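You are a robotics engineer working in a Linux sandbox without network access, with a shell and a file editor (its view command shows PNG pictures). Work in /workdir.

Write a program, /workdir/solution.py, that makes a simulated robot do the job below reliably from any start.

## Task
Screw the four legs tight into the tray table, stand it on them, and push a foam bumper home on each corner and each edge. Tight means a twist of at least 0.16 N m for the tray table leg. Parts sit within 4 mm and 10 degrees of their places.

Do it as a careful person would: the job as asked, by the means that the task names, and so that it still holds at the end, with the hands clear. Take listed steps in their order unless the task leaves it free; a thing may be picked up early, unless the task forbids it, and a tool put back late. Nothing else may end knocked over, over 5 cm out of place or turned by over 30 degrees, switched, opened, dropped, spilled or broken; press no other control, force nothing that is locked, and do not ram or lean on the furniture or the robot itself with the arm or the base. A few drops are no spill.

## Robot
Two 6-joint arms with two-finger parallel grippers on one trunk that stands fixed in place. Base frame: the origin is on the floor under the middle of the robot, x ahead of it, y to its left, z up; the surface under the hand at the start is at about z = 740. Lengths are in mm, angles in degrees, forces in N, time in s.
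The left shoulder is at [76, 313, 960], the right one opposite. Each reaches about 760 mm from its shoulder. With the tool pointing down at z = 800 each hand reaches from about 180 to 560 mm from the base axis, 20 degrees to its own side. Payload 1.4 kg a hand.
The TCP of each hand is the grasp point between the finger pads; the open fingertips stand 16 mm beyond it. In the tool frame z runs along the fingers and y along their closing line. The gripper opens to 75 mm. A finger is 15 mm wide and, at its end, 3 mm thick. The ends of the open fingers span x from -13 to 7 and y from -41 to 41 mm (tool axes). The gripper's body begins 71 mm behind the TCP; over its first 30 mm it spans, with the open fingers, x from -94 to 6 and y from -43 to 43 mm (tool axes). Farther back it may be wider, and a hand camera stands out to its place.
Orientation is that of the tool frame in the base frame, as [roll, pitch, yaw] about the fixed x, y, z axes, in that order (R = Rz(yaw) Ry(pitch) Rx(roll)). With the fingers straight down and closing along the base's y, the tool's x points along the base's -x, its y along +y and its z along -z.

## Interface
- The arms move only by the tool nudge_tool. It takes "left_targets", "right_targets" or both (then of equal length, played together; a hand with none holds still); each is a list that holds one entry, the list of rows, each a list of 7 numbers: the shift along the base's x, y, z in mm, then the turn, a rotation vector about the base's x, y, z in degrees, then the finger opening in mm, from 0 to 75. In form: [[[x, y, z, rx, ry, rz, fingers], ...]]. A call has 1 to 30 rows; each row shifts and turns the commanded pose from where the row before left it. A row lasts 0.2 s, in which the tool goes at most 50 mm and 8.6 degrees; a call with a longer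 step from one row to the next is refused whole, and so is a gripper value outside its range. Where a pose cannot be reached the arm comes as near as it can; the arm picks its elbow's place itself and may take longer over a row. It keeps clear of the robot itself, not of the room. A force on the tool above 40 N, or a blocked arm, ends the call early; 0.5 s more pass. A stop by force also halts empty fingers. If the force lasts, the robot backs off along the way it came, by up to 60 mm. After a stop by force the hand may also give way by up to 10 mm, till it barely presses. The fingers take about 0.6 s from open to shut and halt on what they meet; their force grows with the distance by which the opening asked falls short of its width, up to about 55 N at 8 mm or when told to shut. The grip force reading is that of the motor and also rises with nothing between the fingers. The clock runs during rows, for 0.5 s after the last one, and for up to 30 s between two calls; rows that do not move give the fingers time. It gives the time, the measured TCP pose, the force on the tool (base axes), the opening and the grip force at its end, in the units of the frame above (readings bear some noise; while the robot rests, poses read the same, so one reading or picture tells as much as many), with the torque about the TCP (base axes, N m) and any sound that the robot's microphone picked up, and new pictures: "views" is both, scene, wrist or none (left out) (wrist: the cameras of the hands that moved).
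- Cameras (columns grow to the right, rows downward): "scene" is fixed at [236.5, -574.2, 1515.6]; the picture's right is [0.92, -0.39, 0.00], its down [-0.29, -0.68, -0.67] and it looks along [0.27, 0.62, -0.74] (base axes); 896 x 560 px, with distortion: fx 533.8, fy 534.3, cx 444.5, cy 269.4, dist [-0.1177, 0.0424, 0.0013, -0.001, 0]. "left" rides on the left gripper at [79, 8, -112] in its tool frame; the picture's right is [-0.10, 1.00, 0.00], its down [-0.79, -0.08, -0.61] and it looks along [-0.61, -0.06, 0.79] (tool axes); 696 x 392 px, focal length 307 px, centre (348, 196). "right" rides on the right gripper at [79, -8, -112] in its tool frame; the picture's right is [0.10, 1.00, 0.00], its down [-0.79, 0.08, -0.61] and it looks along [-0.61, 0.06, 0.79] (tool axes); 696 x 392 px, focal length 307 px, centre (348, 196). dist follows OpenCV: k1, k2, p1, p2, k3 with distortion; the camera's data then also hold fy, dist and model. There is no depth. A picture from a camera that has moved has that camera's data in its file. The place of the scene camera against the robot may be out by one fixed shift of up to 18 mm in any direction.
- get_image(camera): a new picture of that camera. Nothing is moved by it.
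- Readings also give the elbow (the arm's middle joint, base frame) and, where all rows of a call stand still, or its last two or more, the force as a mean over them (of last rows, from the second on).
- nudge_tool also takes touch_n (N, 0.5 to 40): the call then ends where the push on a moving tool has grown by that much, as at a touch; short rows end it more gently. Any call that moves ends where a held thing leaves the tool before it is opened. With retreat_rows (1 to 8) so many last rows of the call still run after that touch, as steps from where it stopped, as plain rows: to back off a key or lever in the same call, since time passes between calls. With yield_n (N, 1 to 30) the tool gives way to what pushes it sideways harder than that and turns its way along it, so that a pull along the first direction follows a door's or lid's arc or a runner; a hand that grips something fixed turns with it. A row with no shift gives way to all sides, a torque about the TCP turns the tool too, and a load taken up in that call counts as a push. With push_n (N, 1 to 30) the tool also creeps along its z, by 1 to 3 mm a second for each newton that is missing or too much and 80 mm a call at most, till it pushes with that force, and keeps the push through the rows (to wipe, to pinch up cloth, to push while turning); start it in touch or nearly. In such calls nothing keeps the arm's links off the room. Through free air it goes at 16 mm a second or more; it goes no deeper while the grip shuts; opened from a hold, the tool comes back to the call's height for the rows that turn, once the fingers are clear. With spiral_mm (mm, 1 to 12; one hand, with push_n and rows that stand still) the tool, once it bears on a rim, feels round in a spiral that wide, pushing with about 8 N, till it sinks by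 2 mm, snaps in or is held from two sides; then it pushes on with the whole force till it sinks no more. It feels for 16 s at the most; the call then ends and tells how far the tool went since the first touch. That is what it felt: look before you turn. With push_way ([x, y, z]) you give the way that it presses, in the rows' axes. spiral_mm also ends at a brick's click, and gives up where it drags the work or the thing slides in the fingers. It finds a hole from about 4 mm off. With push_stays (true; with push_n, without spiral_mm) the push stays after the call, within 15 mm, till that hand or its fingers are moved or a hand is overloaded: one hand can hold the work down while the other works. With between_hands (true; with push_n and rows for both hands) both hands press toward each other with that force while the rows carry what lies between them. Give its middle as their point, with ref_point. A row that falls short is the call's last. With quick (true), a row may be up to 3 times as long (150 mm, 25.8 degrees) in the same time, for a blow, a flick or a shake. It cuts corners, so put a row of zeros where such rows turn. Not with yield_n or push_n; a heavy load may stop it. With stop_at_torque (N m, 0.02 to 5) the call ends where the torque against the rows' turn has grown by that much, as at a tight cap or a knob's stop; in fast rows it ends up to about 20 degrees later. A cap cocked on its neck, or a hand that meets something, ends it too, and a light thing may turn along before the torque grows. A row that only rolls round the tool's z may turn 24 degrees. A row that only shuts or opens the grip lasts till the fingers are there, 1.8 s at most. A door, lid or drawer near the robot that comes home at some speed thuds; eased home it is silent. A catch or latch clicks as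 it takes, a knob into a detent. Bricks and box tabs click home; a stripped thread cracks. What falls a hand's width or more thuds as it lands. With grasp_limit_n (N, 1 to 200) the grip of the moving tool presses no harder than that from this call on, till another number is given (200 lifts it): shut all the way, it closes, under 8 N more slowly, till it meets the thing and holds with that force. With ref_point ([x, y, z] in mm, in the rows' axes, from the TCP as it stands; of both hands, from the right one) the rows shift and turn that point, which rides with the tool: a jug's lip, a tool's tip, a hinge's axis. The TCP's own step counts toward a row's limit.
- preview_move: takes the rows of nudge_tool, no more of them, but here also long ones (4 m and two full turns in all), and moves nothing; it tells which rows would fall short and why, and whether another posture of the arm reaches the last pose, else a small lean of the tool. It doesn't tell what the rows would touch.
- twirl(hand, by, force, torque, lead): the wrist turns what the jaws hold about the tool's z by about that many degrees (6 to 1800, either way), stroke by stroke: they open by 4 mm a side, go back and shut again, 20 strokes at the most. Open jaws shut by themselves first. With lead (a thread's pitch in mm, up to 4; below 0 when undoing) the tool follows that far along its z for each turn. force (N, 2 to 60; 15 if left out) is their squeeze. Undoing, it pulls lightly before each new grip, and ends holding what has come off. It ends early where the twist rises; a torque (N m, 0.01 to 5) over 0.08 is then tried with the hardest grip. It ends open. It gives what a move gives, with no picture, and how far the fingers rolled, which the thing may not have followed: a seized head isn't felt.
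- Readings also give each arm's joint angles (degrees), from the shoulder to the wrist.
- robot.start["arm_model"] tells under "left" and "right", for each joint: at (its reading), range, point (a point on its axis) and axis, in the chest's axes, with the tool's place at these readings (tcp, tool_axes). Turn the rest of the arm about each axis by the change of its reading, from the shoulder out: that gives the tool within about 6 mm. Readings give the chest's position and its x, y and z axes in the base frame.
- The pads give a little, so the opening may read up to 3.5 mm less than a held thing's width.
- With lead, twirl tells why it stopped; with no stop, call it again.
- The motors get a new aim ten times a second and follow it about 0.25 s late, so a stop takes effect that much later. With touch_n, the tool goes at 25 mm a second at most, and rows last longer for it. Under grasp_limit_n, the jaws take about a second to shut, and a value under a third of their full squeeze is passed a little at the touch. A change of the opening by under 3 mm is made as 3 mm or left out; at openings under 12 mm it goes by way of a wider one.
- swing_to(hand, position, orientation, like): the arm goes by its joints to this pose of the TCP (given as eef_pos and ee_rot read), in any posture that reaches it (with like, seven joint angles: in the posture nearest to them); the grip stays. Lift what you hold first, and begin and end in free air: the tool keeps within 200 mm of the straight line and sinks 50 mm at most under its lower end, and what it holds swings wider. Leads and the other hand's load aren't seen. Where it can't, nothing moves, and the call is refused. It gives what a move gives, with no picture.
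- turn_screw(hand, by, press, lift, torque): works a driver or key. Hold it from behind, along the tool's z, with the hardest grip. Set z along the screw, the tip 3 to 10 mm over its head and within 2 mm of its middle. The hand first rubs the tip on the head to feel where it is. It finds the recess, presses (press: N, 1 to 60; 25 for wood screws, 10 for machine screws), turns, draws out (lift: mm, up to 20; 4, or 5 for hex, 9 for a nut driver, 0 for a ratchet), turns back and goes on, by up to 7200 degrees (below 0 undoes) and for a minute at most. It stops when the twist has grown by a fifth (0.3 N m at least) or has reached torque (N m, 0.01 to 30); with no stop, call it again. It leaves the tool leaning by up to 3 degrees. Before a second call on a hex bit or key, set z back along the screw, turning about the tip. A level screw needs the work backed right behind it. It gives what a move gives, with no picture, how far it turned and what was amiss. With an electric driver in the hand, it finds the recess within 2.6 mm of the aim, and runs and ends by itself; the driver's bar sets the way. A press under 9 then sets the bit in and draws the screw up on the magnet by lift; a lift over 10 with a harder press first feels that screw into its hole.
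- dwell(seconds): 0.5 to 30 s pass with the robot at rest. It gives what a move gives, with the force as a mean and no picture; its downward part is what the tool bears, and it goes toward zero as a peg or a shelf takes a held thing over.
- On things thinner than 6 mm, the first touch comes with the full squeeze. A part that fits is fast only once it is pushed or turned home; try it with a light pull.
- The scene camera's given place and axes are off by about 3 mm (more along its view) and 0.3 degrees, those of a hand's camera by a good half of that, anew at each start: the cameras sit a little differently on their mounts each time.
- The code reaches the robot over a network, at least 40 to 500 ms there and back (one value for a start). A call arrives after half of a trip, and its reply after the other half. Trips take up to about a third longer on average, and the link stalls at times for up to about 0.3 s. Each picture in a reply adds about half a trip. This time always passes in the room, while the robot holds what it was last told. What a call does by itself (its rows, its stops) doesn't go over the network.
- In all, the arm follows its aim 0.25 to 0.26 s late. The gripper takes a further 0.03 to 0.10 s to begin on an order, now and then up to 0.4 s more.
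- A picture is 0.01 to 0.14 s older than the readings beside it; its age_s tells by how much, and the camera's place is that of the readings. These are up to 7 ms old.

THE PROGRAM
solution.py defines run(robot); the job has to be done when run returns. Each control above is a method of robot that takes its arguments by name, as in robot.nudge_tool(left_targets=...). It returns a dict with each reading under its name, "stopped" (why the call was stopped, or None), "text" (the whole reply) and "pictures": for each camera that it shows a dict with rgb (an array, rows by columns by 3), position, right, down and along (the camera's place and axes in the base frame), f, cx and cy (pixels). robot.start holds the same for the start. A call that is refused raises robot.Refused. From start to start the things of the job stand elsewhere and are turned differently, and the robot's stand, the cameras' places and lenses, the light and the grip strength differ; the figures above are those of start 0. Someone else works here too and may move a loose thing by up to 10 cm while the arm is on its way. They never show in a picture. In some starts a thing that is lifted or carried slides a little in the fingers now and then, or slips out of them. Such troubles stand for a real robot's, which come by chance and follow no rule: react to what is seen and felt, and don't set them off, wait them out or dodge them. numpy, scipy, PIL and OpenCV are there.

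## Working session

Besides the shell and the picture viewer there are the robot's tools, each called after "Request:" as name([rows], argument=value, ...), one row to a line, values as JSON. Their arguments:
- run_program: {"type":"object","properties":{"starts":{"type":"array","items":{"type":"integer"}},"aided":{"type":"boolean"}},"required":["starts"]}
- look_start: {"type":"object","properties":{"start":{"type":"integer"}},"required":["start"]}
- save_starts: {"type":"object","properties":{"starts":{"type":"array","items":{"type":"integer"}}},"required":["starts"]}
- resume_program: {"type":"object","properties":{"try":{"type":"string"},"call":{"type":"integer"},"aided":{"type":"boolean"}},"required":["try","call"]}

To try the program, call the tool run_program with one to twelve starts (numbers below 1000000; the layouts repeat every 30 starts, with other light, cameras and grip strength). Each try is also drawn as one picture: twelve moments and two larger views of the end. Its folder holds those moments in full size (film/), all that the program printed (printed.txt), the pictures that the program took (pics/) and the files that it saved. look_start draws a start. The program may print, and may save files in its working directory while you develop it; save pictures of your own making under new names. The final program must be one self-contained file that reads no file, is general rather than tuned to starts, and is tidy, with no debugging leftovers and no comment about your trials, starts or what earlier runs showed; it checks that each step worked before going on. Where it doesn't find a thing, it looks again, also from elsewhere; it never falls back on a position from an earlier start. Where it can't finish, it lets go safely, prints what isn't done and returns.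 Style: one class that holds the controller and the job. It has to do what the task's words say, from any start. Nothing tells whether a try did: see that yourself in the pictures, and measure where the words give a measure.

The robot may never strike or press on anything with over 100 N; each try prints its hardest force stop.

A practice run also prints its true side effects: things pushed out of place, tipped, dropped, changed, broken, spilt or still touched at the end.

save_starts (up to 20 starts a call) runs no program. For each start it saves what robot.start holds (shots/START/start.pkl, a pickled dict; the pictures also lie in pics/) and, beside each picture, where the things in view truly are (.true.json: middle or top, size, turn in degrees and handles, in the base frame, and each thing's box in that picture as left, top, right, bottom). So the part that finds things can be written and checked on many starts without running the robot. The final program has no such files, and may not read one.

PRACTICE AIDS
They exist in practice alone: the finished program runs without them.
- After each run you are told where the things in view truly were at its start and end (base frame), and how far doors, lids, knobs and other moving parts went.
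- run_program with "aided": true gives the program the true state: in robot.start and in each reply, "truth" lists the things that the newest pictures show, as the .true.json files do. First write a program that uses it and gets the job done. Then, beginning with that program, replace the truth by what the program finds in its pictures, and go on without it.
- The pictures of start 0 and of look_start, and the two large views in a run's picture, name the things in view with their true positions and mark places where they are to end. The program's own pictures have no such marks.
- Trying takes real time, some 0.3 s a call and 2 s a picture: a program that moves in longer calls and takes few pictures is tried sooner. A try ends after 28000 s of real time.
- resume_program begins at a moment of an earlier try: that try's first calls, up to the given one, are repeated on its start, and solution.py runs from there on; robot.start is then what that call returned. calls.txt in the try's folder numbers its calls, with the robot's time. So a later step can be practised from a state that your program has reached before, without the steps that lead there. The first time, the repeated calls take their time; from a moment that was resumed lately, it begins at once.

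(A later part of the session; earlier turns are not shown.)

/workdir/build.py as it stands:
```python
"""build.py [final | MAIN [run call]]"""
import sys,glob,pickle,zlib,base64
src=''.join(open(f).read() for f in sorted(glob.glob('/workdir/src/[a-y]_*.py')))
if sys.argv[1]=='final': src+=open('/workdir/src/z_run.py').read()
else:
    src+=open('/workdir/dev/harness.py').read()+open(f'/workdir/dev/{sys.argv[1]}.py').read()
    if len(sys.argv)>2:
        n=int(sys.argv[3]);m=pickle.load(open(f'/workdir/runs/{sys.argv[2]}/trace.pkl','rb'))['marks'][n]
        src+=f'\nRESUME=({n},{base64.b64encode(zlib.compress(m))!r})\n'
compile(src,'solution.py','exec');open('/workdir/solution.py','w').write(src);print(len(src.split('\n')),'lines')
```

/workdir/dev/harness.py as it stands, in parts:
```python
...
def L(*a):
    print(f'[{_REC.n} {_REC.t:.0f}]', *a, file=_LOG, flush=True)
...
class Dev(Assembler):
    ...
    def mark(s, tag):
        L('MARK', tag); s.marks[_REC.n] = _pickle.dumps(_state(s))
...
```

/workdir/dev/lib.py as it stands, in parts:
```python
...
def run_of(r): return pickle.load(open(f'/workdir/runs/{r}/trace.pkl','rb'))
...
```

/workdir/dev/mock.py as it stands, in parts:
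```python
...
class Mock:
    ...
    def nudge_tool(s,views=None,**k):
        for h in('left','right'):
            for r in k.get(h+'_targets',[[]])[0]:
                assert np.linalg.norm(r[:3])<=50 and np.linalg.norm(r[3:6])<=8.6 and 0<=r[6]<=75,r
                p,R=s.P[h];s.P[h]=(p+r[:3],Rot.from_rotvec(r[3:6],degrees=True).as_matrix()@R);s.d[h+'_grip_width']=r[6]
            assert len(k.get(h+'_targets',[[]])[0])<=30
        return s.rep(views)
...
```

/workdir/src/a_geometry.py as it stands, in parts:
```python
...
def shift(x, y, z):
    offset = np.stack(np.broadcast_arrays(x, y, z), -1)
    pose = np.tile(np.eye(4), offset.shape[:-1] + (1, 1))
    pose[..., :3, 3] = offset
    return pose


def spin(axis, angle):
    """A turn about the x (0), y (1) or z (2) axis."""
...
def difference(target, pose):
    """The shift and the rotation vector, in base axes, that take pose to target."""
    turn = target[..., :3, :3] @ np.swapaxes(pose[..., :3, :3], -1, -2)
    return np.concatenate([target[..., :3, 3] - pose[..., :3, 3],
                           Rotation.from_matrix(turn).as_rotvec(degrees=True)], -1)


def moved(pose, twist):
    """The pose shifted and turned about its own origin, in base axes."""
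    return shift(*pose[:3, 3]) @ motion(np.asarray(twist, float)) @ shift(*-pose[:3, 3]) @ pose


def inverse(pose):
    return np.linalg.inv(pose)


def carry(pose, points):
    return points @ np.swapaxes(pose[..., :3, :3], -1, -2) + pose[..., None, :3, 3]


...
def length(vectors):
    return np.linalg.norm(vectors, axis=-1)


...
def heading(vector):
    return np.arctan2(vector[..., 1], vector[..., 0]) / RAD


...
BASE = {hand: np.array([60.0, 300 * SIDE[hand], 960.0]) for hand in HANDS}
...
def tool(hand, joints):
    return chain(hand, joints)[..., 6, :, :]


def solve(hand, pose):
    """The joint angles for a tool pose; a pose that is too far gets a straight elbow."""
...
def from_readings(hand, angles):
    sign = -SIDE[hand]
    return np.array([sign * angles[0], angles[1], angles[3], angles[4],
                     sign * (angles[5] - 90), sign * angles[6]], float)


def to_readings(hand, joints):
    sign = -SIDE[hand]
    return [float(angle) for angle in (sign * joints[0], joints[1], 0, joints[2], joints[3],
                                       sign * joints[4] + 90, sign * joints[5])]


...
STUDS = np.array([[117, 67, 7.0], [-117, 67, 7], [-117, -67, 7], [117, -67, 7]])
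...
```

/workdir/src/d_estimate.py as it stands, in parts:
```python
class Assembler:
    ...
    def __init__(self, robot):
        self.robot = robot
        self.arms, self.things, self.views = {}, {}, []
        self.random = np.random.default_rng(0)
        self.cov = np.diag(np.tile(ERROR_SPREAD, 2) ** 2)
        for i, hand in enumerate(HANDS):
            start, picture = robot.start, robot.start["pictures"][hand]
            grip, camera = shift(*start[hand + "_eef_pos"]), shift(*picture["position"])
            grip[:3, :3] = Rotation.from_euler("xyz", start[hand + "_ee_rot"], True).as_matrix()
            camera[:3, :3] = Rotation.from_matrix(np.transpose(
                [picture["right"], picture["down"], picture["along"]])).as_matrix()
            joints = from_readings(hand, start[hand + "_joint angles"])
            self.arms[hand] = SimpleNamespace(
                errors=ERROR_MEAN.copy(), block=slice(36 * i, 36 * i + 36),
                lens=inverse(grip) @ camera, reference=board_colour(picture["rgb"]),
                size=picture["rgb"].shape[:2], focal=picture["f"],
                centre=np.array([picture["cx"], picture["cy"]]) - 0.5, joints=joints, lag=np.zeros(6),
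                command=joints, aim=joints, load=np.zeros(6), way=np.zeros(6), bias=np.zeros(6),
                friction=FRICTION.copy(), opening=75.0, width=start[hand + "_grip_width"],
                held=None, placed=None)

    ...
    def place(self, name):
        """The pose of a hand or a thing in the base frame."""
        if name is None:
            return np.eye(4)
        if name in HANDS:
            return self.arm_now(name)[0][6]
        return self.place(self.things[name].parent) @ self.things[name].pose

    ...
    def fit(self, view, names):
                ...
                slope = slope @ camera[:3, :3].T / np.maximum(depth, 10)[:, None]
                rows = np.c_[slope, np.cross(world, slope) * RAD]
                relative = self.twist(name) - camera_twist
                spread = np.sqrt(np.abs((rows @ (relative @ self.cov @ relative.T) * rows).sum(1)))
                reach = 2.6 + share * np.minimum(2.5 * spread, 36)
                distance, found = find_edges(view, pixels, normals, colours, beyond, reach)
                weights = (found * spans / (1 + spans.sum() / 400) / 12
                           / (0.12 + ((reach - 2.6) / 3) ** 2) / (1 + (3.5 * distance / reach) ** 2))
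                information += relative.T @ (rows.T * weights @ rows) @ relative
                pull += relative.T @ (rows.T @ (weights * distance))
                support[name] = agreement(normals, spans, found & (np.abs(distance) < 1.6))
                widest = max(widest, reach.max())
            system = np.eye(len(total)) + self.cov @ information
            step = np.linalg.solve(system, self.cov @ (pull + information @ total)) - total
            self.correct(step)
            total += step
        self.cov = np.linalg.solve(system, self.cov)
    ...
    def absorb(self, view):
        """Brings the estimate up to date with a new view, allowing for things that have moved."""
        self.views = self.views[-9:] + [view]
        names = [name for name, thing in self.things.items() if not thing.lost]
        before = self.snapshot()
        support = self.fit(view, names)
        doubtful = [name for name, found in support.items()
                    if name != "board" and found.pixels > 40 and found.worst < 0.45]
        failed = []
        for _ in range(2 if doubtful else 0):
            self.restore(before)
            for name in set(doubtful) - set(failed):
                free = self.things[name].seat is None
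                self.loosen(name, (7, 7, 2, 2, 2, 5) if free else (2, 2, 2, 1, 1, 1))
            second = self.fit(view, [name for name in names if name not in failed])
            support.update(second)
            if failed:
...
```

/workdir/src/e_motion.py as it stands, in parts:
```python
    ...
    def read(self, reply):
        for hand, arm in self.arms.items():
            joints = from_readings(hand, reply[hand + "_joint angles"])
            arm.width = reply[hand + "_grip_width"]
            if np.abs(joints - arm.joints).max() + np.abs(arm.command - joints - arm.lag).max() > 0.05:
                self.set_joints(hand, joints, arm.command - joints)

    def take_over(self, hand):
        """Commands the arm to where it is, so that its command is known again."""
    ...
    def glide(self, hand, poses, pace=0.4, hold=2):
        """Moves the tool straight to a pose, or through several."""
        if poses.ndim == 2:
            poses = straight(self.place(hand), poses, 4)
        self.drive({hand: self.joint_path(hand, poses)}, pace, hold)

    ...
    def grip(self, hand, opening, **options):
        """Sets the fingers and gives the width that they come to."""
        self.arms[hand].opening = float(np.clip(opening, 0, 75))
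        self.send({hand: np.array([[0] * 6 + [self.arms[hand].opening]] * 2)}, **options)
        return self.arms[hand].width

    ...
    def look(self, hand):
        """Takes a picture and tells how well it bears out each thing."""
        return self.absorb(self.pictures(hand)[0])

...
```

```bash
cd /workdir; grep -v 'cand\|search' runs/010_start22/log.txt | cut -c1-260 | grep -v '^right_\|^chest\|elbow'
```

```text
[12 32] MARK surveyed
[14 63]   look left innov 4.1 0.42 bod:302/0.38/0.17 let:559/0.58/0.52
[14 63] True
[14 63] [0.5 0.4 0.3 0.2 0.2 0.1 0.1 0.1 0.1 0.1 0.1 0.1 0.1 0.2 0.2 0.3 0.3 0.4 0.5]
[16 70]   look left innov 2.1 0.19 
[17 72] reached left p [443.2 216.8 851.7] q [-13.1  36.1  84.9  53.    1.   -0.5] lag [ 0.1  1.3  0.5 -0.6  0.4 -0.7] F [-0.9, 0.3, 0.7] [0.05, -0.02, -0.02] w 51.8
[17 72] [ 1.2  2.2 -0.8  0.  -0.1  0.5]
[19 75]   settle left 0.58 calls 2
[20 77]   grip left 0 -> 28.1 55.6
[20 77] clasp left p [444.3 218.5 850.5] q [-12.7  36.2  84.8  52.9   0.7  -0.8] lag [ 0.6 -1.1  0.7 -0.9 -0.4 -0.5] F [1.0, -0.7, -0.2] [0.0, 0.05, -0.05] w 28.1
[22 80]   look left innov 0.7 0.17 le4:254/0.97/0.95 le4(array([-1.1,  1.3,  2. ]), 16.0, 1)
[22 80] inhand [[-1.   0.2  0.   0.8]
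 [ 0.2  1.  -0.  -0.3]
 [-0.  -0.  -1.  37.6]
 [ 0.   0.   0.   1. ]]
[22 80] MARK lifted
[22 80] stud [291.8 130.2 759.6]
[24 85]   look left innov 1.2 0.24 let:81/0.49/0.52 le4:262/0.61/0.34 le4(array([-0.7,  1.7,  1.3]), -7.0, 1)
[24 85] above tip [ 2.6 -2.4 26.7] axis [-0.1 -0.2] F [2.7, -1.6, 0.3] lag [-0.3 -1.6  0.5 -0.3  0.6  0.3] {'le4': (array([-0.7,  1.7,  1.3]), -7.0, 1)}
[26 89]   look left innov 0.9 0.19 let:109/0.49/0.46 le4:255/0.64/0.38 le4(array([-0.5,  2. ,  1. ]), -8.0, 1)
[26 89] near tip [ 0.8 -1.5 18.4] axis [-0.1 -0. ] F [-0.1, 0.5, 1.3] lag [-0.5  0.8  0.7 -0.4  0.4  0.5] {'le4': (array([-0.5,  2. ,  1. ]), -8.0, 1)}
[30 95]   settle left 1.58 calls 4
[30 95] settled tip [-0.8  1.2 17.7] axis [0.1 0.3] F [-2.2, 1.0, -2.2] lag [ 0.   0.7 -1.2  0.8 -0.7 -0.1] {'le4': (array([-3. ,  0.7,  0.4]), -8.0, 1)}
[30 95] MARK over
[32 98]   look left innov 0.7 0.13 let:121/0.47/0.48 le4:255/0.66/0.42 le4(array([-0.7,  1.7,  1.6]), -9.0, 0)
[32 98] 12 tip [-3.  -1.5 16. ] axis [-0.3  0.4] F [1.1, -1.1, 8.3] lag [ 0.3  1.1  1.2 -0.9 -0.8 -0.3] {'le4': (array([-0.7,  1.7,  1.6]), -9.0, 0)}
[34 102]   look left innov 0.5 0.11 let:117/0.45/0.46 le4:255/0.67/0.45 le4(array([-0.9,  1.8,  1.7]), -9.0, 0)
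[34 102] 6 tip [-3.1 -1.5 16.1] axis [-0.4  0.6] F [0.9, -1.2, 13.2] lag [ 0.4  2.   2.3 -2.5 -1.  -0.2] {'le4': (array([-0.9,  1.8,  1.7]), -9.0, 0)}
[36 105]   look left innov 0.4 0.05 let:121/0.54/0.52 le4:255/0.64/0.39 le4(array([-1. ,  1. ,  1.5]), -9.0, 0)
[36 105] 0 tip [-3.  -1.5 15.8] axis [-0.5  0.7] F [0.8, -1.0, 20.5] lag [ 0.5  3.4  3.3 -4.  -1.1 -0.2] {'le4': (array([-1. ,  1. ,  1.5]), -9.0, 0)}
[36 105] MARK on
[37 138] STOPPED the grip shut on nothing
[37 138] time: 138.2
left_eef_pos: [310.6, 138.8, 851.8]
left_ee_rot: [-177.9, -0.8, -133.5]
left_ft_force: [0.1, -0.4, 0.5]
left_mean force: [-0.38, 0.02, 0.24]
left_ft_torque: [0.02, 0.02, -0.03]
left_grip_width: 0.4
left_finger_force: 0.0
left_joint angles: [23.9, 13.7, 0.0, 119.7, 44.8, 88.5, 70.4]
fingers rolled: 100.0
strokes: 2
stopped: the grip shut on nothing
[38 139] twirled left p [308.  152.6 846. ] q [-24.   13.7 119.7  44.9   1.5 -70.5] lag [ 0.1  0.   0.  -0.1  0.   0.1] F [0.1, -0.4, 0.5] [0.02, 0.02, -0.03] w 0.4
[38 139] []
[39 142] STOPPED the jaws are shut, and hold nothing
[39 142] time: 141.9
left_eef_pos: [310.2, 138.6, 852.0]
left_ee_rot: [-177.9, -0.8, -133.6]
left_ft_force: [-0.5, 0.1, 0.3]
left_mean force: [-0.01, -0.27, 0.03]
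left_ft_torque: [-0.01, -0.01, -0.04]
left_grip_width: 0.4
left_finger_force: 0.0
left_joint angles: [24.0, 13.7, 0.0, 119.7, 44.9, 88.5, 70.5]
fingers rolled: 0.0
strokes: 0
stopped: the jaws are shut, and hold nothing
[40 143] twirled left p [308.2 152.8 846. ] q [-24.   13.7 119.7  44.9   1.5 -70.5] lag [0. 0. 0. 0. 0. 0.] F [-0.5, 0.1, 0.3] [-0.01, -0.01, -0.04] w 0.4
[40 143] []
[40 143] MARK end
```

```bash
cd /workdir; cat > dev/jl.py <<'E'
"""jl.py RUN hand n0 n1: commands and readings per call"""
exec(open('/workdir/dev/lib.py').read())
np.set_printoptions(precision=2,suppress=True,linewidth=200,formatter={'float':lambda v:f'{v:6.2f}'})
d=run_of(sys.argv[1]);h=sys.argv[2];P=None;q0=None;c0=None
for c in d['calls']:
    name,k=c['call'];q=from_readings(h,c[h+'_joint angles'])
    if name=='swing_to' and k['hand']==h: P=shift(*k['position']);P[:3,:3]=Rotation.from_euler('xyz',k['orientation'],True).as_matrix()
    if P is None: continue
    rows=k.get(h+'_targets',[[]])[0]
    for r in rows: P=moved(P,r[:6])
    cmd=solve(h,P)
    if int(sys.argv[3])<=c['n']<=int(sys.argv[4]) and q0 is not None and np.abs(cmd-c0).max()+np.abs(q-q0).max()>.01: print(c['n'],len(rows),'dc',cmd-c0,'dq',q-q0,'lag',cmd-q)
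    q0,c0=q,cmd
E
python3 dev/jl.py 010_start22 left 13 36; python3 dev/jl.py 009_start22 left 13 36; grep -n 'FRICTION\b' src/*.py | head -3
```

```text
13 13 dc [ -4.17   2.73  15.63 -38.03  23.01  20.33] dq [ -4.30   2.80  14.10 -37.30  22.40  20.20] lag [ -0.39   1.07   0.79  -0.29  -0.04  -0.29]
15 21 dc [  6.46   1.04 -10.55  20.21  18.90  79.06] dq [  6.00   0.90 -10.10  20.20  18.50  79.40] lag [  0.07   1.21   0.34  -0.28   0.36  -0.62]
17 7 dc [  0.17   2.57   6.25  -9.20   0.31  -0.46] dq [  0.10   2.50   6.10  -8.90   0.30  -0.40] lag [  0.14   1.28   0.49  -0.59   0.37  -0.68]
18 3 dc [  0.69   0.04   0.05  -0.20  -1.31  -0.09] dq [  0.30   0.30   0.00   0.00  -0.30   0.00] lag [  0.53   1.02   0.54  -0.78  -0.64  -0.77]
19 3 dc [  0.17  -2.32   0.06  -0.21   0.20   0.00] dq [  0.10  -0.20  -0.10  -0.10   0.00  -0.30] lag [  0.60  -1.10   0.70  -0.90  -0.43  -0.47]
21 6 dc [ -0.49  -2.02  -6.52   8.22  -0.26  -0.17] dq [  0.00  -1.10  -5.00   6.60  -0.10  -0.10] lag [  0.11  -2.02  -0.82   0.72  -0.60  -0.54]
23 10 dc [-25.71 -21.41  30.20  -8.27   1.97  -1.03] dq [-25.30 -21.70  28.80  -7.10   0.80  -1.90] lag [ -0.30  -1.73   0.59  -0.45   0.57   0.33]
24 1 dc [  0.00   0.00   0.00   0.00   0.00   0.00] dq [  0.00  -0.10   0.10  -0.10   0.00   0.00] lag [ -0.30  -1.63   0.49  -0.35   0.57   0.33]
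25 4 dc [ -0.67   3.29   1.48  -2.14   0.15   1.26] dq [ -0.50   0.80   1.30  -2.10   0.30   1.10] lag [ -0.47   0.86   0.67  -0.38   0.42   0.50]
26 1 dc [  0.00   0.00   0.00   0.00   0.00   0.00] dq [  0.00   0.10   0.00   0.00   0.00   0.00] lag [ -0.47   0.76   0.67  -0.38   0.42   0.50]
27 3 dc [ -0.22  -2.53   0.14   0.09  -0.11  -0.07] dq [ -0.10  -0.20   0.00   0.30  -0.10  -0.10] lag [ -0.60  -1.57   0.81  -0.59   0.42   0.53]
28 3 dc [ -0.14  -0.29   0.13  -0.17   0.16   0.00] dq [ -0.30  -0.10   0.30  -0.20   0.00   0.10] lag [ -0.43  -1.76   0.64  -0.55   0.58   0.43]
29 3 dc [  0.99  -0.04  -1.60  -0.12   0.14  -0.00] dq [  0.40  -0.10   0.00  -0.20   0.30   0.10] lag [  0.16  -1.70  -0.96  -0.48   0.42   0.33]
30 3 dc [ -0.21   2.61  -0.22   1.28  -1.26  -0.52] dq [ -0.10   0.20   0.00   0.00  -0.10  -0.10] lag [  0.05   0.71  -1.18   0.80  -0.74  -0.10]
31 4 dc [  0.36   0.70   2.45  -2.55  -0.26  -0.17] dq [  0.10   0.30   0.10  -0.80  -0.20   0.00] lag [  0.31   1.11   1.17  -0.94  -0.80  -0.27]
33 5 dc [  0.11   0.76   1.41  -1.73  -0.16  -0.01] dq [  0.00  -0.10   0.30  -0.20   0.00  -0.10] lag [  0.42   1.97   2.28  -2.48  -0.96  -0.18]
35 6 dc [  0.07   1.32   1.47  -1.94  -0.16  -0.05] dq [  0.00   0.00   0.40  -0.40   0.00   0.00] lag [  0.49   3.29   3.35  -4.02  -1.12  -0.24]
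36 1 dc [  0.00   0.00   0.00   0.00   0.00   0.00] dq [  0.00  -0.10   0.00   0.00   0.00   0.00] lag [  0.49   3.39   3.35  -4.02  -1.12  -0.24]
13 9 dc [  6.03  20.70 -12.97 -18.08  30.65  10.60] dq [  5.20  20.60 -13.00 -17.50  30.00   9.70] lag [  0.42   1.34  -0.91  -0.12   0.07   0.51]
15 26 dc [ -3.52 -16.16  16.90   0.58  11.30  89.47] dq [ -2.80 -15.50  15.30   1.00  10.80  90.60] lag [ -0.30   0.67   0.69  -0.54   0.56  -0.63]
16 1 dc [  0.00   0.00   0.00   0.00   0.00   0.00] dq [  0.00   0.10   0.00   0.00   0.00   0.00] lag [ -0.30   0.57   0.69  -0.54   0.56  -0.63]
17 8 dc [ -1.45   2.97   6.12  -9.12  -0.08   4.83] dq [ -1.40   2.20   6.20  -9.10  -0.10   4.40] lag [ -0.35   1.35   0.61  -0.56   0.58  -0.19]
18 3 dc [ -0.03   0.47  -1.57  -0.07   0.00   1.19] dq [ -0.10   0.70  -0.20   0.00   0.00   0.30] lag [ -0.28   1.12  -0.76  -0.63   0.58   0.70]
19 3 dc [  0.83  -2.29   0.10  -0.00   0.00   0.27] dq [  0.40  -0.20  -0.30  -0.20   0.00   0.30] lag [  0.15  -0.97  -0.36  -0.43   0.58   0.67]
20 3 dc [ -0.23   2.18   1.31   0.95  -0.00  -0.00] dq [ -0.10   0.20   0.10   0.00   0.00   0.20] lag [  0.02   1.01   0.86   0.52   0.58   0.47]
21 3 dc [  0.21  -2.19   0.31   0.30   0.00  -0.91] dq [  0.10  -0.10   0.50   0.30   0.00  -0.10] lag [  0.13  -1.09   0.66   0.51   0.58  -0.34]
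22 2 dc [  0.00   0.00   0.00   0.00   0.00   0.00] dq [  0.00   0.00   0.00  -0.10   0.10   0.00] lag [  0.13  -1.09   0.66   0.61   0.48  -0.34]
23 6 dc [  0.20  -2.14  -6.29   6.77   0.06   0.02] dq [  0.10  -1.30  -4.50   6.50   0.00   0.10] lag [  0.23  -1.93  -1.13   0.89   0.54  -0.42]
24 1 dc [  0.00   0.00   0.00   0.00   0.00   0.00] dq [  0.00   0.00  -0.10   0.00   0.00   0.00] lag [  0.23  -1.93  -1.03   0.89   0.54  -0.42]
25 13 dc [-25.23 -22.25  32.60  -9.28   1.16  -6.66] dq [-24.80 -25.10  31.10  -8.10   1.30  -6.90] lag [ -0.19   0.92   0.47  -0.29   0.40  -0.18]
26 1 dc [  0.00   0.00   0.00   0.00   0.00   0.00] dq [ -0.10   0.10   0.00   0.00   0.00   0.00] lag [ -0.09   0.82   0.47  -0.29   0.40  -0.18]
27 4 dc [  0.77   0.72   1.75  -2.46   0.10  -0.16] dq [  0.40   0.70   1.60  -2.20   0.00   0.00] lag [  0.28   0.84   0.62  -0.55   0.50  -0.34]
28 1 dc [  0.00   0.00   0.00   0.00   0.00   0.00] dq [  0.00   0.00   0.00   0.00   0.10   0.00] lag [  0.28   0.84   0.62  -0.55   0.40  -0.34]
29 3 dc [  0.08  -2.79   0.18  -0.23   0.07  -0.14] dq [  0.00  -0.20   0.00  -0.10  -0.10   0.00] lag [  0.36  -1.76   0.80  -0.69   0.57  -0.48]
30 4 dc [  0.06   3.01   0.92  -1.28   0.01  -0.19] dq [  0.00   0.40   1.10  -1.60   0.10  -0.20] lag [  0.42   0.86   0.62  -0.37   0.48  -0.46]
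32 4 dc [  0.05   0.37   0.64  -0.92  -1.28   1.38] dq [  0.10   0.40   0.80  -0.90  -0.20   0.30] lag [  0.37   0.83   0.46  -0.38  -0.61   0.62]
34 4 dc [ -0.61   0.39   0.59  -1.09  -0.27  -1.32] dq [ -0.30   0.10   0.00   0.00  -0.10  -0.20] lag [  0.07   1.12   1.05  -1.48  -0.78  -0.50]
src/a_geometry.py:112:FRICTION = np.array([0.4, 1.1, 0.9, 0.7, 0.7, 0.7])
src/d_estimate.py:22:                friction=FRICTION.copy(), opening=75.0, width=start[hand + "_grip_width"],
src/d_estimate.py:30:                + errors[PLAY] * np.clip(lag / (0.8 * FRICTION), -1, 1) - FLEX * lag)
```

```bash
cd /workdir; python3 - <<'E'
s=open('dev/jl.py').read()
s=s.replace("q=from_readings(h,c[h+'_joint angles'])","E=shift(*c[h+'_eef_pos']);E[:3,:3]=Rotation.from_euler('xyz',c[h+'_ee_rot'],True).as_matrix();q=solve(h,E);qr=from_readings(h,c[h+'_joint angles']);D.append(np.r_[q-qr,difference(E,tool(h,qr))[:3]])").replace("q0=None;","q0=None;D=[];")
s+="print(np.mean(D,0),np.std(D,0))\n"
open('dev/jl.py','w').write(s)
E
python3 dev/jl.py 010_start22 left 17 31; python3 dev/jl.py 009_start22 left 17 22;  python3 dev/jl.py 007_start5 right 0 0;  python3 dev/jl.py 007_start16 left 0 0
```

```text
17 7 dc [  0.17   2.57   6.25  -9.20   0.31  -0.46] dq [  0.12   2.56   6.02  -8.89   0.26  -0.38] lag [  0.14   1.24   0.52  -0.58   0.43  -0.68]
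18 3 dc [  0.69   0.04   0.05  -0.20  -1.31  -0.09] dq [  0.34   0.27   0.04  -0.00  -0.20  -0.06] lag [  0.50   1.02   0.54  -0.77  -0.68  -0.71]
19 3 dc [  0.17  -2.32   0.06  -0.21   0.20   0.00] dq [  0.03  -0.21  -0.14  -0.05  -0.03  -0.27] lag [  0.63  -1.09   0.74  -0.93  -0.45  -0.44]
20 2 dc [  0.00   0.00   0.00   0.00   0.00   0.00] dq [  0.05  -0.02   0.03  -0.01   0.01   0.05] lag [  0.58  -1.07   0.71  -0.92  -0.45  -0.50]
21 6 dc [ -0.49  -2.02  -6.52   8.22  -0.26  -0.17] dq [ -0.03  -1.04  -5.05   6.69  -0.10  -0.13] lag [  0.11  -2.05  -0.76   0.61  -0.61  -0.54]
22 1 dc [  0.00   0.00   0.00   0.00   0.00   0.00] dq [  0.00  -0.08   0.10  -0.12  -0.00   0.00] lag [  0.11  -1.97  -0.86   0.72  -0.61  -0.55]
23 10 dc [-25.71 -21.41  30.20  -8.27   1.97  -1.03] dq [-25.26 -21.63  28.72  -7.06   0.81  -1.95] lag [ -0.34  -1.74   0.62  -0.49   0.55   0.38]
24 1 dc [  0.00   0.00   0.00   0.00   0.00   0.00] dq [ -0.01  -0.06   0.06  -0.10   0.00   0.09] lag [ -0.33  -1.68   0.56  -0.38   0.54   0.29]
25 4 dc [ -0.67   3.29   1.48  -2.14   0.15   1.26] dq [ -0.55   0.78   1.35  -2.11   0.20   1.05] lag [ -0.45   0.82   0.69  -0.41   0.49   0.51]
26 1 dc [  0.00   0.00   0.00   0.00   0.00   0.00] dq [ -0.01   0.08  -0.07   0.09   0.00  -0.01] lag [ -0.44   0.74   0.76  -0.50   0.49   0.52]
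27 3 dc [ -0.22  -2.53   0.14   0.09  -0.11  -0.07] dq [ -0.09  -0.19   0.10   0.10  -0.11  -0.09] lag [ -0.58  -1.59   0.79  -0.50   0.49   0.54]
28 3 dc [ -0.14  -0.29   0.13  -0.17   0.16   0.00] dq [ -0.27  -0.11   0.26  -0.15   0.11   0.13] lag [ -0.45  -1.78   0.67  -0.52   0.54   0.40]
29 3 dc [  0.99  -0.04  -1.60  -0.12   0.14  -0.00] dq [  0.43  -0.07   0.01  -0.14   0.20   0.03] lag [  0.11  -1.74  -0.94  -0.50   0.48   0.37]
30 3 dc [ -0.21   2.61  -0.22   1.28  -1.26  -0.52] dq [ -0.17   0.15   0.04   0.01  -0.10  -0.07] lag [  0.07   0.72  -1.20   0.77  -0.68  -0.08]
31 4 dc [  0.36   0.70   2.45  -2.55  -0.26  -0.17] dq [  0.09   0.33   0.13  -0.86  -0.11  -0.01] lag [  0.34   1.09   1.11  -0.92  -0.82  -0.24]
[ -0.01  -0.00  -0.00  -0.00  -0.01  -0.00  -0.01  -0.06   0.03] [  0.03   0.04   0.04   0.05   0.04   0.04   0.17   0.23   0.21]
17 8 dc [ -1.45   2.97   6.12  -9.12  -0.08   4.83] dq [ -1.48   2.26   6.28  -9.13  -0.13   4.49] lag [ -0.28   1.30   0.56  -0.58   0.58  -0.20]
18 3 dc [ -0.03   0.47  -1.57  -0.07   0.00   1.19] dq [  0.01   0.59  -0.24  -0.04   0.01   0.31] lag [ -0.33   1.18  -0.77  -0.61   0.58   0.67]
19 3 dc [  0.83  -2.29   0.10  -0.00   0.00   0.27] dq [  0.31  -0.08  -0.39  -0.14  -0.01   0.31] lag [  0.19  -1.03  -0.28  -0.47   0.59   0.64]
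20 3 dc [ -0.23   2.18   1.31   0.95  -0.00  -0.00] dq [ -0.10   0.15   0.23  -0.06   0.09   0.20] lag [  0.06   1.00   0.81   0.55   0.50   0.43]
21 3 dc [  0.21  -2.19   0.31   0.30   0.00  -0.91] dq [  0.10  -0.01   0.39   0.32  -0.08  -0.09] lag [  0.17  -1.18   0.72   0.52   0.58  -0.38]
22 2 dc [  0.00   0.00   0.00   0.00   0.00   0.00] dq [  0.06  -0.10   0.13  -0.12   0.11  -0.04] lag [  0.10  -1.08   0.59   0.65   0.47  -0.34]
[ -0.00  -0.00  -0.00   0.00   0.01   0.01  -0.01  -0.05   0.01] [  0.03   0.05   0.05   0.06   0.04   0.05   0.21   0.23   0.23]
[ -0.00   0.01  -0.01   0.02   0.01   0.01  -0.05  -0.06  -0.02] [  0.04   0.05   0.06   0.06   0.04   0.05   0.22   0.21   0.13]
[  0.00   0.02  -0.01   0.01  -0.02   0.02   0.04   0.12  -0.02] [  0.04   0.06   0.09   0.08   0.04   0.05   0.22   0.16   0.21]
```

```bash
cd /workdir; python3 - <<'E'
s=open('/workdir/src/e_motion.py').read()
s=s.replace('''            joints = from_readings(hand, reply[hand + "_joint angles"])
''','''            joints, finer = from_readings(hand, reply[hand + "_joint angles"]), solve(hand, read_pose(reply, hand))
            joints = finer if np.abs(finer - joints).max() < 0.4 else joints
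''').replace("arm.lag).max() > 0.05:","arm.lag).max() > 0.02:")
open('/workdir/src/e_motion.py','w').write(s)
s=open('/workdir/src/a_geometry.py').read()
s=s.replace('''def to_readings(''','''def read_pose(reply, hand):
    pose = shift(*reply[hand + "_eef_pos"])
    pose[:3, :3] = Rotation.from_euler("xyz", reply[hand + "_ee_rot"], degrees=True).as_matrix()
    return pose


def to_readings(''')
open('/workdir/src/a_geometry.py','w').write(s)
s=open('/workdir/src/d_estimate.py').read()
s=s.replace('''            grip, camera = shift(*start[hand + "_eef_pos"]), shift(*picture["position"])
            grip[:3, :3] = Rotation.from_euler("xyz", start[hand + "_ee_rot"], True).as_matrix()
''','''            grip, camera = read_pose(start, hand), shift(*picture["position"])
''')
s=s.replace('''                information += relative.T''','''                weights *= 0.03 if name == "leaflet" and len(names) > 1 else 1
                information += relative.T''')
s=s.replace('''if name != "board" and found.pixels > 40 and found.worst < 0.45]''','''if name != "board" and found.pixels > 40
                    and (found.share < 0.15 if name == "leaflet" else found.worst < 0.45)]''')
open('/workdir/src/d_estimate.py','w').write(s)
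E
cat > dev/m_p2.py <<'E'
def main(a):
    h='left';name=a.arms[h].held;arm=a.arms[h]
    S=carry(a.place('tray'),STUDS); k=np.argmin(length(S-BASE[h]))
    def goal(height,roll=0):
        s=carry(a.place('tray'),STUDS)[k]; rel=inverse(a.place(name))@a.place(h)
        T=shift(*s+[0,0,65+height])@rel
        return shift(*s)@spin(2,heading(s-BASE[h])+roll-heading(-T[:3,0]))@shift(*-s)@T
    def tr(): return [(t['centre'],t['yaw'],t['tilt']) for t in a.reply.get('truth',[]) if 'leg' in t['name'] and t['centre'][2]>800 or 'top' in t['name']]
    rep=lambda t: L(t,'tip',carry(inverse(a.place('tray'))@a.place(name),np.array([[0,0,-65.]]))[0]-STUDS[k],'axis',a.place(name)[:2,2]*57.3,'F',a.reply[h+'_ft_force'],a.reply[h+'_ft_torque'],'lag',arm.lag,'q6',round(arm.joints[5]),tr())
    a.glide(h,np.array([goal(20,r) for r in np.linspace(0,100,11)]),1); a.look(h); rep('rolled')
    a.glide(h,goal(14,100),0.2); rep('touch')
    r=a.robot.nudge_tool(left_targets=[[[0,0,0,0,0,0,0]]*3],push_n=8,spiral_mm=5,push_way=[0,0,-1]); L(r['text'][r['text'].find('elbow'):][-500:]); a.reply=r; a.read(r); rep('spiral'); a.take_over(h); a.look(h); rep('spiral'); a.mark('in')
    z=(carry(inverse(a.place('tray'))@a.place(name),np.array([[0,0,-65.]]))[0]-STUDS[k])[2]
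    a.glide(h,goal(z-4,100),0.2); rep('pressed')
    for r0 in (100,50,0,-50):
        a.glide(h,np.array([goal(z-4,r) for r in np.linspace(r0,r0-50,11)]),.8); rep(r0-50)
    a.look(h); rep('end'); a.mark('stroke')
E
python3 build.py m_p2 010_start22 30
```

```text
1521 lines
```

Request:
resume_program(try="010_start22", call=30, aided=true)

```text
start 22: the program ran to its end; ended at 143 s after 12 calls; force stops 0; side effects: tray leg3 is still touched; picture: runs/011_start22/film.png
truly, at the start (base frame, mm): tray table top middle [360.0, 10.0, 760.0], turned -90.0 degrees; tray table leg middle [498.0, 287.0, 761.0], turned 95.0 degrees; tray table leg middle [468.0, 377.0, 761.0], turned -96.0 degrees; tray table leg middle [446.0, 215.0, 811.0], turned 16.0 degrees; tray table leg middle [507.0, 191.0, 762.0], turned -177.0 degrees; corner bumper middle [321.0, 244.0, 762.0], turned 45.0 degrees; corner bumper middle [321.0, 344.0, 762.0], turned 45.0 degrees; corner bumper middle [231.0, 244.0, 762.0], turned 45.0 degrees; corner bumper middle [231.0, 344.0, 762.0], turned 45.0 degrees; long edge bumper middle [360.0, -211.0, 762.0], turned 0.0 degrees; short edge bumper middle [280.0, -336.0, 762.0], turned 0.0 degrees; long edge bumper middle [360.0, -273.0, 762.0], turned 0.0 degrees; short edge bumper middle [440.0, -336.0, 762.0], turned 0.0 degrees; work board middle [360.0, 10.0, 743.0], turned -90.0 degrees; tray table leaflet middle [710.0, 101.0, 873.0], turned -87.0 degrees
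truly, at the end (base frame, mm): tray table top middle [362.0, 13.0, 760.0], turned -90.0 degrees; tray table leg middle [498.0, 287.0, 761.0], turned 95.0 degrees; tray table leg middle [468.0, 377.0, 762.0], turned -97.0 degrees; tray table leg middle [294.0, 129.0, 829.0], turned -104.0 degrees; tray table leg middle [507.0, 191.0, 762.0], turned -177.0 degrees; corner bumper middle [321.0, 244.0, 762.0], turned 45.0 degrees; corner bumper middle [321.0, 344.0, 762.0], turned 45.0 degrees; corner bumper middle [231.0, 244.0, 762.0], turned 45.0 degrees; corner bumper middle [231.0, 344.0, 762.0], turned 45.0 degrees; long edge bumper middle [360.0, -211.0, 762.0], turned 0.0 degrees; short edge bumper middle [280.0, -336.0, 762.0], turned 0.0 degrees; long edge bumper middle [360.0, -273.0, 762.0], turned 0.0 degrees; short edge bumper middle [440.0, -336.0, 762.0], turned 0.0 degrees; work board middle [360.0, 10.0, 743.0], turned -90.0 degrees; tray table leaflet middle [710.0, 101.0, 873.0], turned -87.0 degrees
calls 42 time 142.6 cpu 2 wall 91
```

```bash
cd /workdir; cat runs/011*/log.txt | cut -c1-260 | grep -v '^right_\|^chest\|elbow'
```

```text
[32 102]   look left innov 0.4 0.08 let:170/0.48/0.32 le4:255/0.97/0.95 le4(array([-1.1, -0.2,  1.6]), 91.0, 0)
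[32 102] rolled tip [-2.5 -0.4 21.9] axis [-0.5 -0. ] F [1.3, -1.0, -0.2] [-0.05, 0.06, 0.02] lag [-0.2 -1.5  0.7 -0.6 -0.5 -0.1] q6 -93 [([360.0, 10.0, 760.0], -90.0, 0), ([294.0, 125.0, 845.0], 91.0, 0)]
[33 104] touch tip [ 0.4  0.3 12.3] axis [-0.1 -0. ] F [-0.3, 0.1, 0.0] [-0.01, 0.02, 0.0] lag [ 0.3  0.8  0.3 -0.2  0.6  0.4] q6 -93 [([360.0, 10.0, 760.0], -90.0, 0), ([293.0, 128.0, 835.0], 91.0, 1)]
[34 122] 9, 40.6, 95.7]
left joints allow a turn about the tool's z of: [220.0, -20.0]
the left tool went since the first touch: [0.0, 0.9, -0.3]
[34 122] spiral tip [ 0.3 -0.1  5.9] axis [0.1 1.3] F [-2.2, 2.0, 11.3] [0.39, 0.17, 0.06] lag [-0.6  0.7 -1.3  2.  -0.5 -0.3] q6 -92 [([361.0, 13.0, 760.0], -89.0, 0), ([293.0, 129.0, 830.0], 95.0, 0)]
[36 124]   look left innov 0.4 0.05 let:120/0.41/0.28 le4:255/0.70/0.64 le4(array([-1.2, -0.9,  2.1]), 95.0, 0)
[36 124] spiral tip [-3.1  1.4  7.7] axis [0.2 1.1] F [-0.4, -0.9, 1.6] [0.23, 0.13, -0.08] lag [ 0.1  0.2  0.2 -0.4 -0.  -0. ] q6 -92 [([361.0, 13.0, 760.0], -89.0, 0), ([293.0, 129.0, 830.0], 95.0, 0)]
[36 124] MARK in
[37 126] pressed tip [-3.6  1.5  7.6] axis [0.1 1. ] F [-0.1, 1.3, 5.5] [0.17, 0.11, -0.11] lag [-0.4  1.4  0.6 -0.6 -1.4 -0.8] q6 -92 [([361.0, 13.0, 760.0], -89.0, 0), ([293.0, 129.0, 830.0], 95.0, 0)]
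[38 130] 50 tip [-2.2  2.9  6.7] axis [0.8 0.5] F [-2.1, 1.6, 2.9] [0.03, -0.06, 0.06] lag [-0.5  1.3 -0.6 -0.2 -0.5  0.6] q6 -45 [([361.0, 13.0, 760.0], -89.0, 0), ([293.0, 129.0, 830.0], 46.0, 0)]
[39 134] 0 tip [0.3 1.6 6.5] axis [0.2 0. ] F [-2.1, 2.0, 2.8] [-0.28, -0.21, 0.05] lag [-0.5  1.6 -0.5 -0.5 -1.5  0.6] q6 -2 [([361.0, 13.0, 760.0], -89.0, 0), ([293.0, 129.0, 830.0], -4.0, 0)]
[40 138] -50 tip [ 1.9 -1.   6.8] axis [-0.1 -0.2] F [2.4, -1.3, 1.9] [-0.04, 0.29, 0.03] lag [-0.6 -1.   1.  -1.5 -1.2  0.4] q6 41 [([362.0, 13.0, 760.0], -90.0, 0), ([294.0, 129.0, 830.0], -54.0, 0)]
[41 142] -100 tip [ 1.8 -3.2  6.7] axis [-0.6 -0.2] F [1.5, 1.0, 3.6] [-0.12, 0.21, 0.02] lag [-0.7 -0.7  1.2 -1.7 -0.6  0.7] q6 87 [([362.0, 13.0, 760.0], -90.0, 0), ([294.0, 129.0, 829.0], -104.0, 0)]
[42 143]   look left innov 0.6 0.21 le4:251/0.58/0.48 le4(array([1.2, 2.3, 2. ]), -104.0, 0)
[42 143] end tip [ 1.6 -2.6  6.6] axis [-0.5 -0.3] F [1.4, -0.9, 2.6] [-0.15, 0.24, 0.03] lag [-0.6 -0.8  1.2 -1.7 -0.5  0.8] q6 87 [([362.0, 13.0, 760.0], -90.0, 0), ([294.0, 129.0, 829.0], -104.0, 0)]
[42 143] MARK stroke
[42 143] MARK end
```

```bash
cd /workdir; ls; wc -l src/*.py dev/*.py; ls runs | tail -30
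```

```text
build.py
dev
k0.py
maps.py
pics
runs
shots
solution.py
src
start0
summ.py
   340 src/a_geometry.py
   244 src/b_pictures.py
    67 src/c_clearance.py
   395 src/d_estimate.py
   285 src/e_motion.py
    77 src/f_handling.py
    14 dev/c0.py
    16 dev/c1.py
    14 dev/f0.py
    38 dev/f1.py
    48 dev/f2.py
    42 dev/f3.py
    15 dev/f4.py
    10 dev/g0.py
    33 dev/g1.py
     6 dev/guard.py
    93 dev/harness.py
    14 dev/jl.py
    58 dev/lib.py
    28 dev/m_p1.py
    17 dev/m_p2.py
     3 dev/m_survey.py
    31 dev/mock.py
    11 dev/mont.py
    12 dev/ov.py
    32 dev/p1.py
    34 dev/p2.py
    83 dev/plib.py
    10 dev/res.py
    20 dev/res2.py
     3 dev/s1.py
     7 dev/s2.py
    10 dev/s3.py
    17 dev/s4.py
     6 dev/s5.py
     8 dev/s6.py
    41 dev/sim.py
    45 dev/t1.py
    33 dev/t2.py
    11 dev/t3.py
    28 dev/t4.py
    19 dev/t5.py
    23 dev/t6.py
    22 dev/t7.py
   150 dev/v0.py
     9 dev/v1.py
     7 dev/x.py
  2529 total
002_start1
004_start0
005_start16
005_start22
006_start16
006_start22
007_start0
007_start1
007_start12
007_start14
007_start16
007_start17
007_start19
007_start22
007_start25
007_start5
007_start8
007_start9
008_start22
009_start22
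010_start22
011_start22
```

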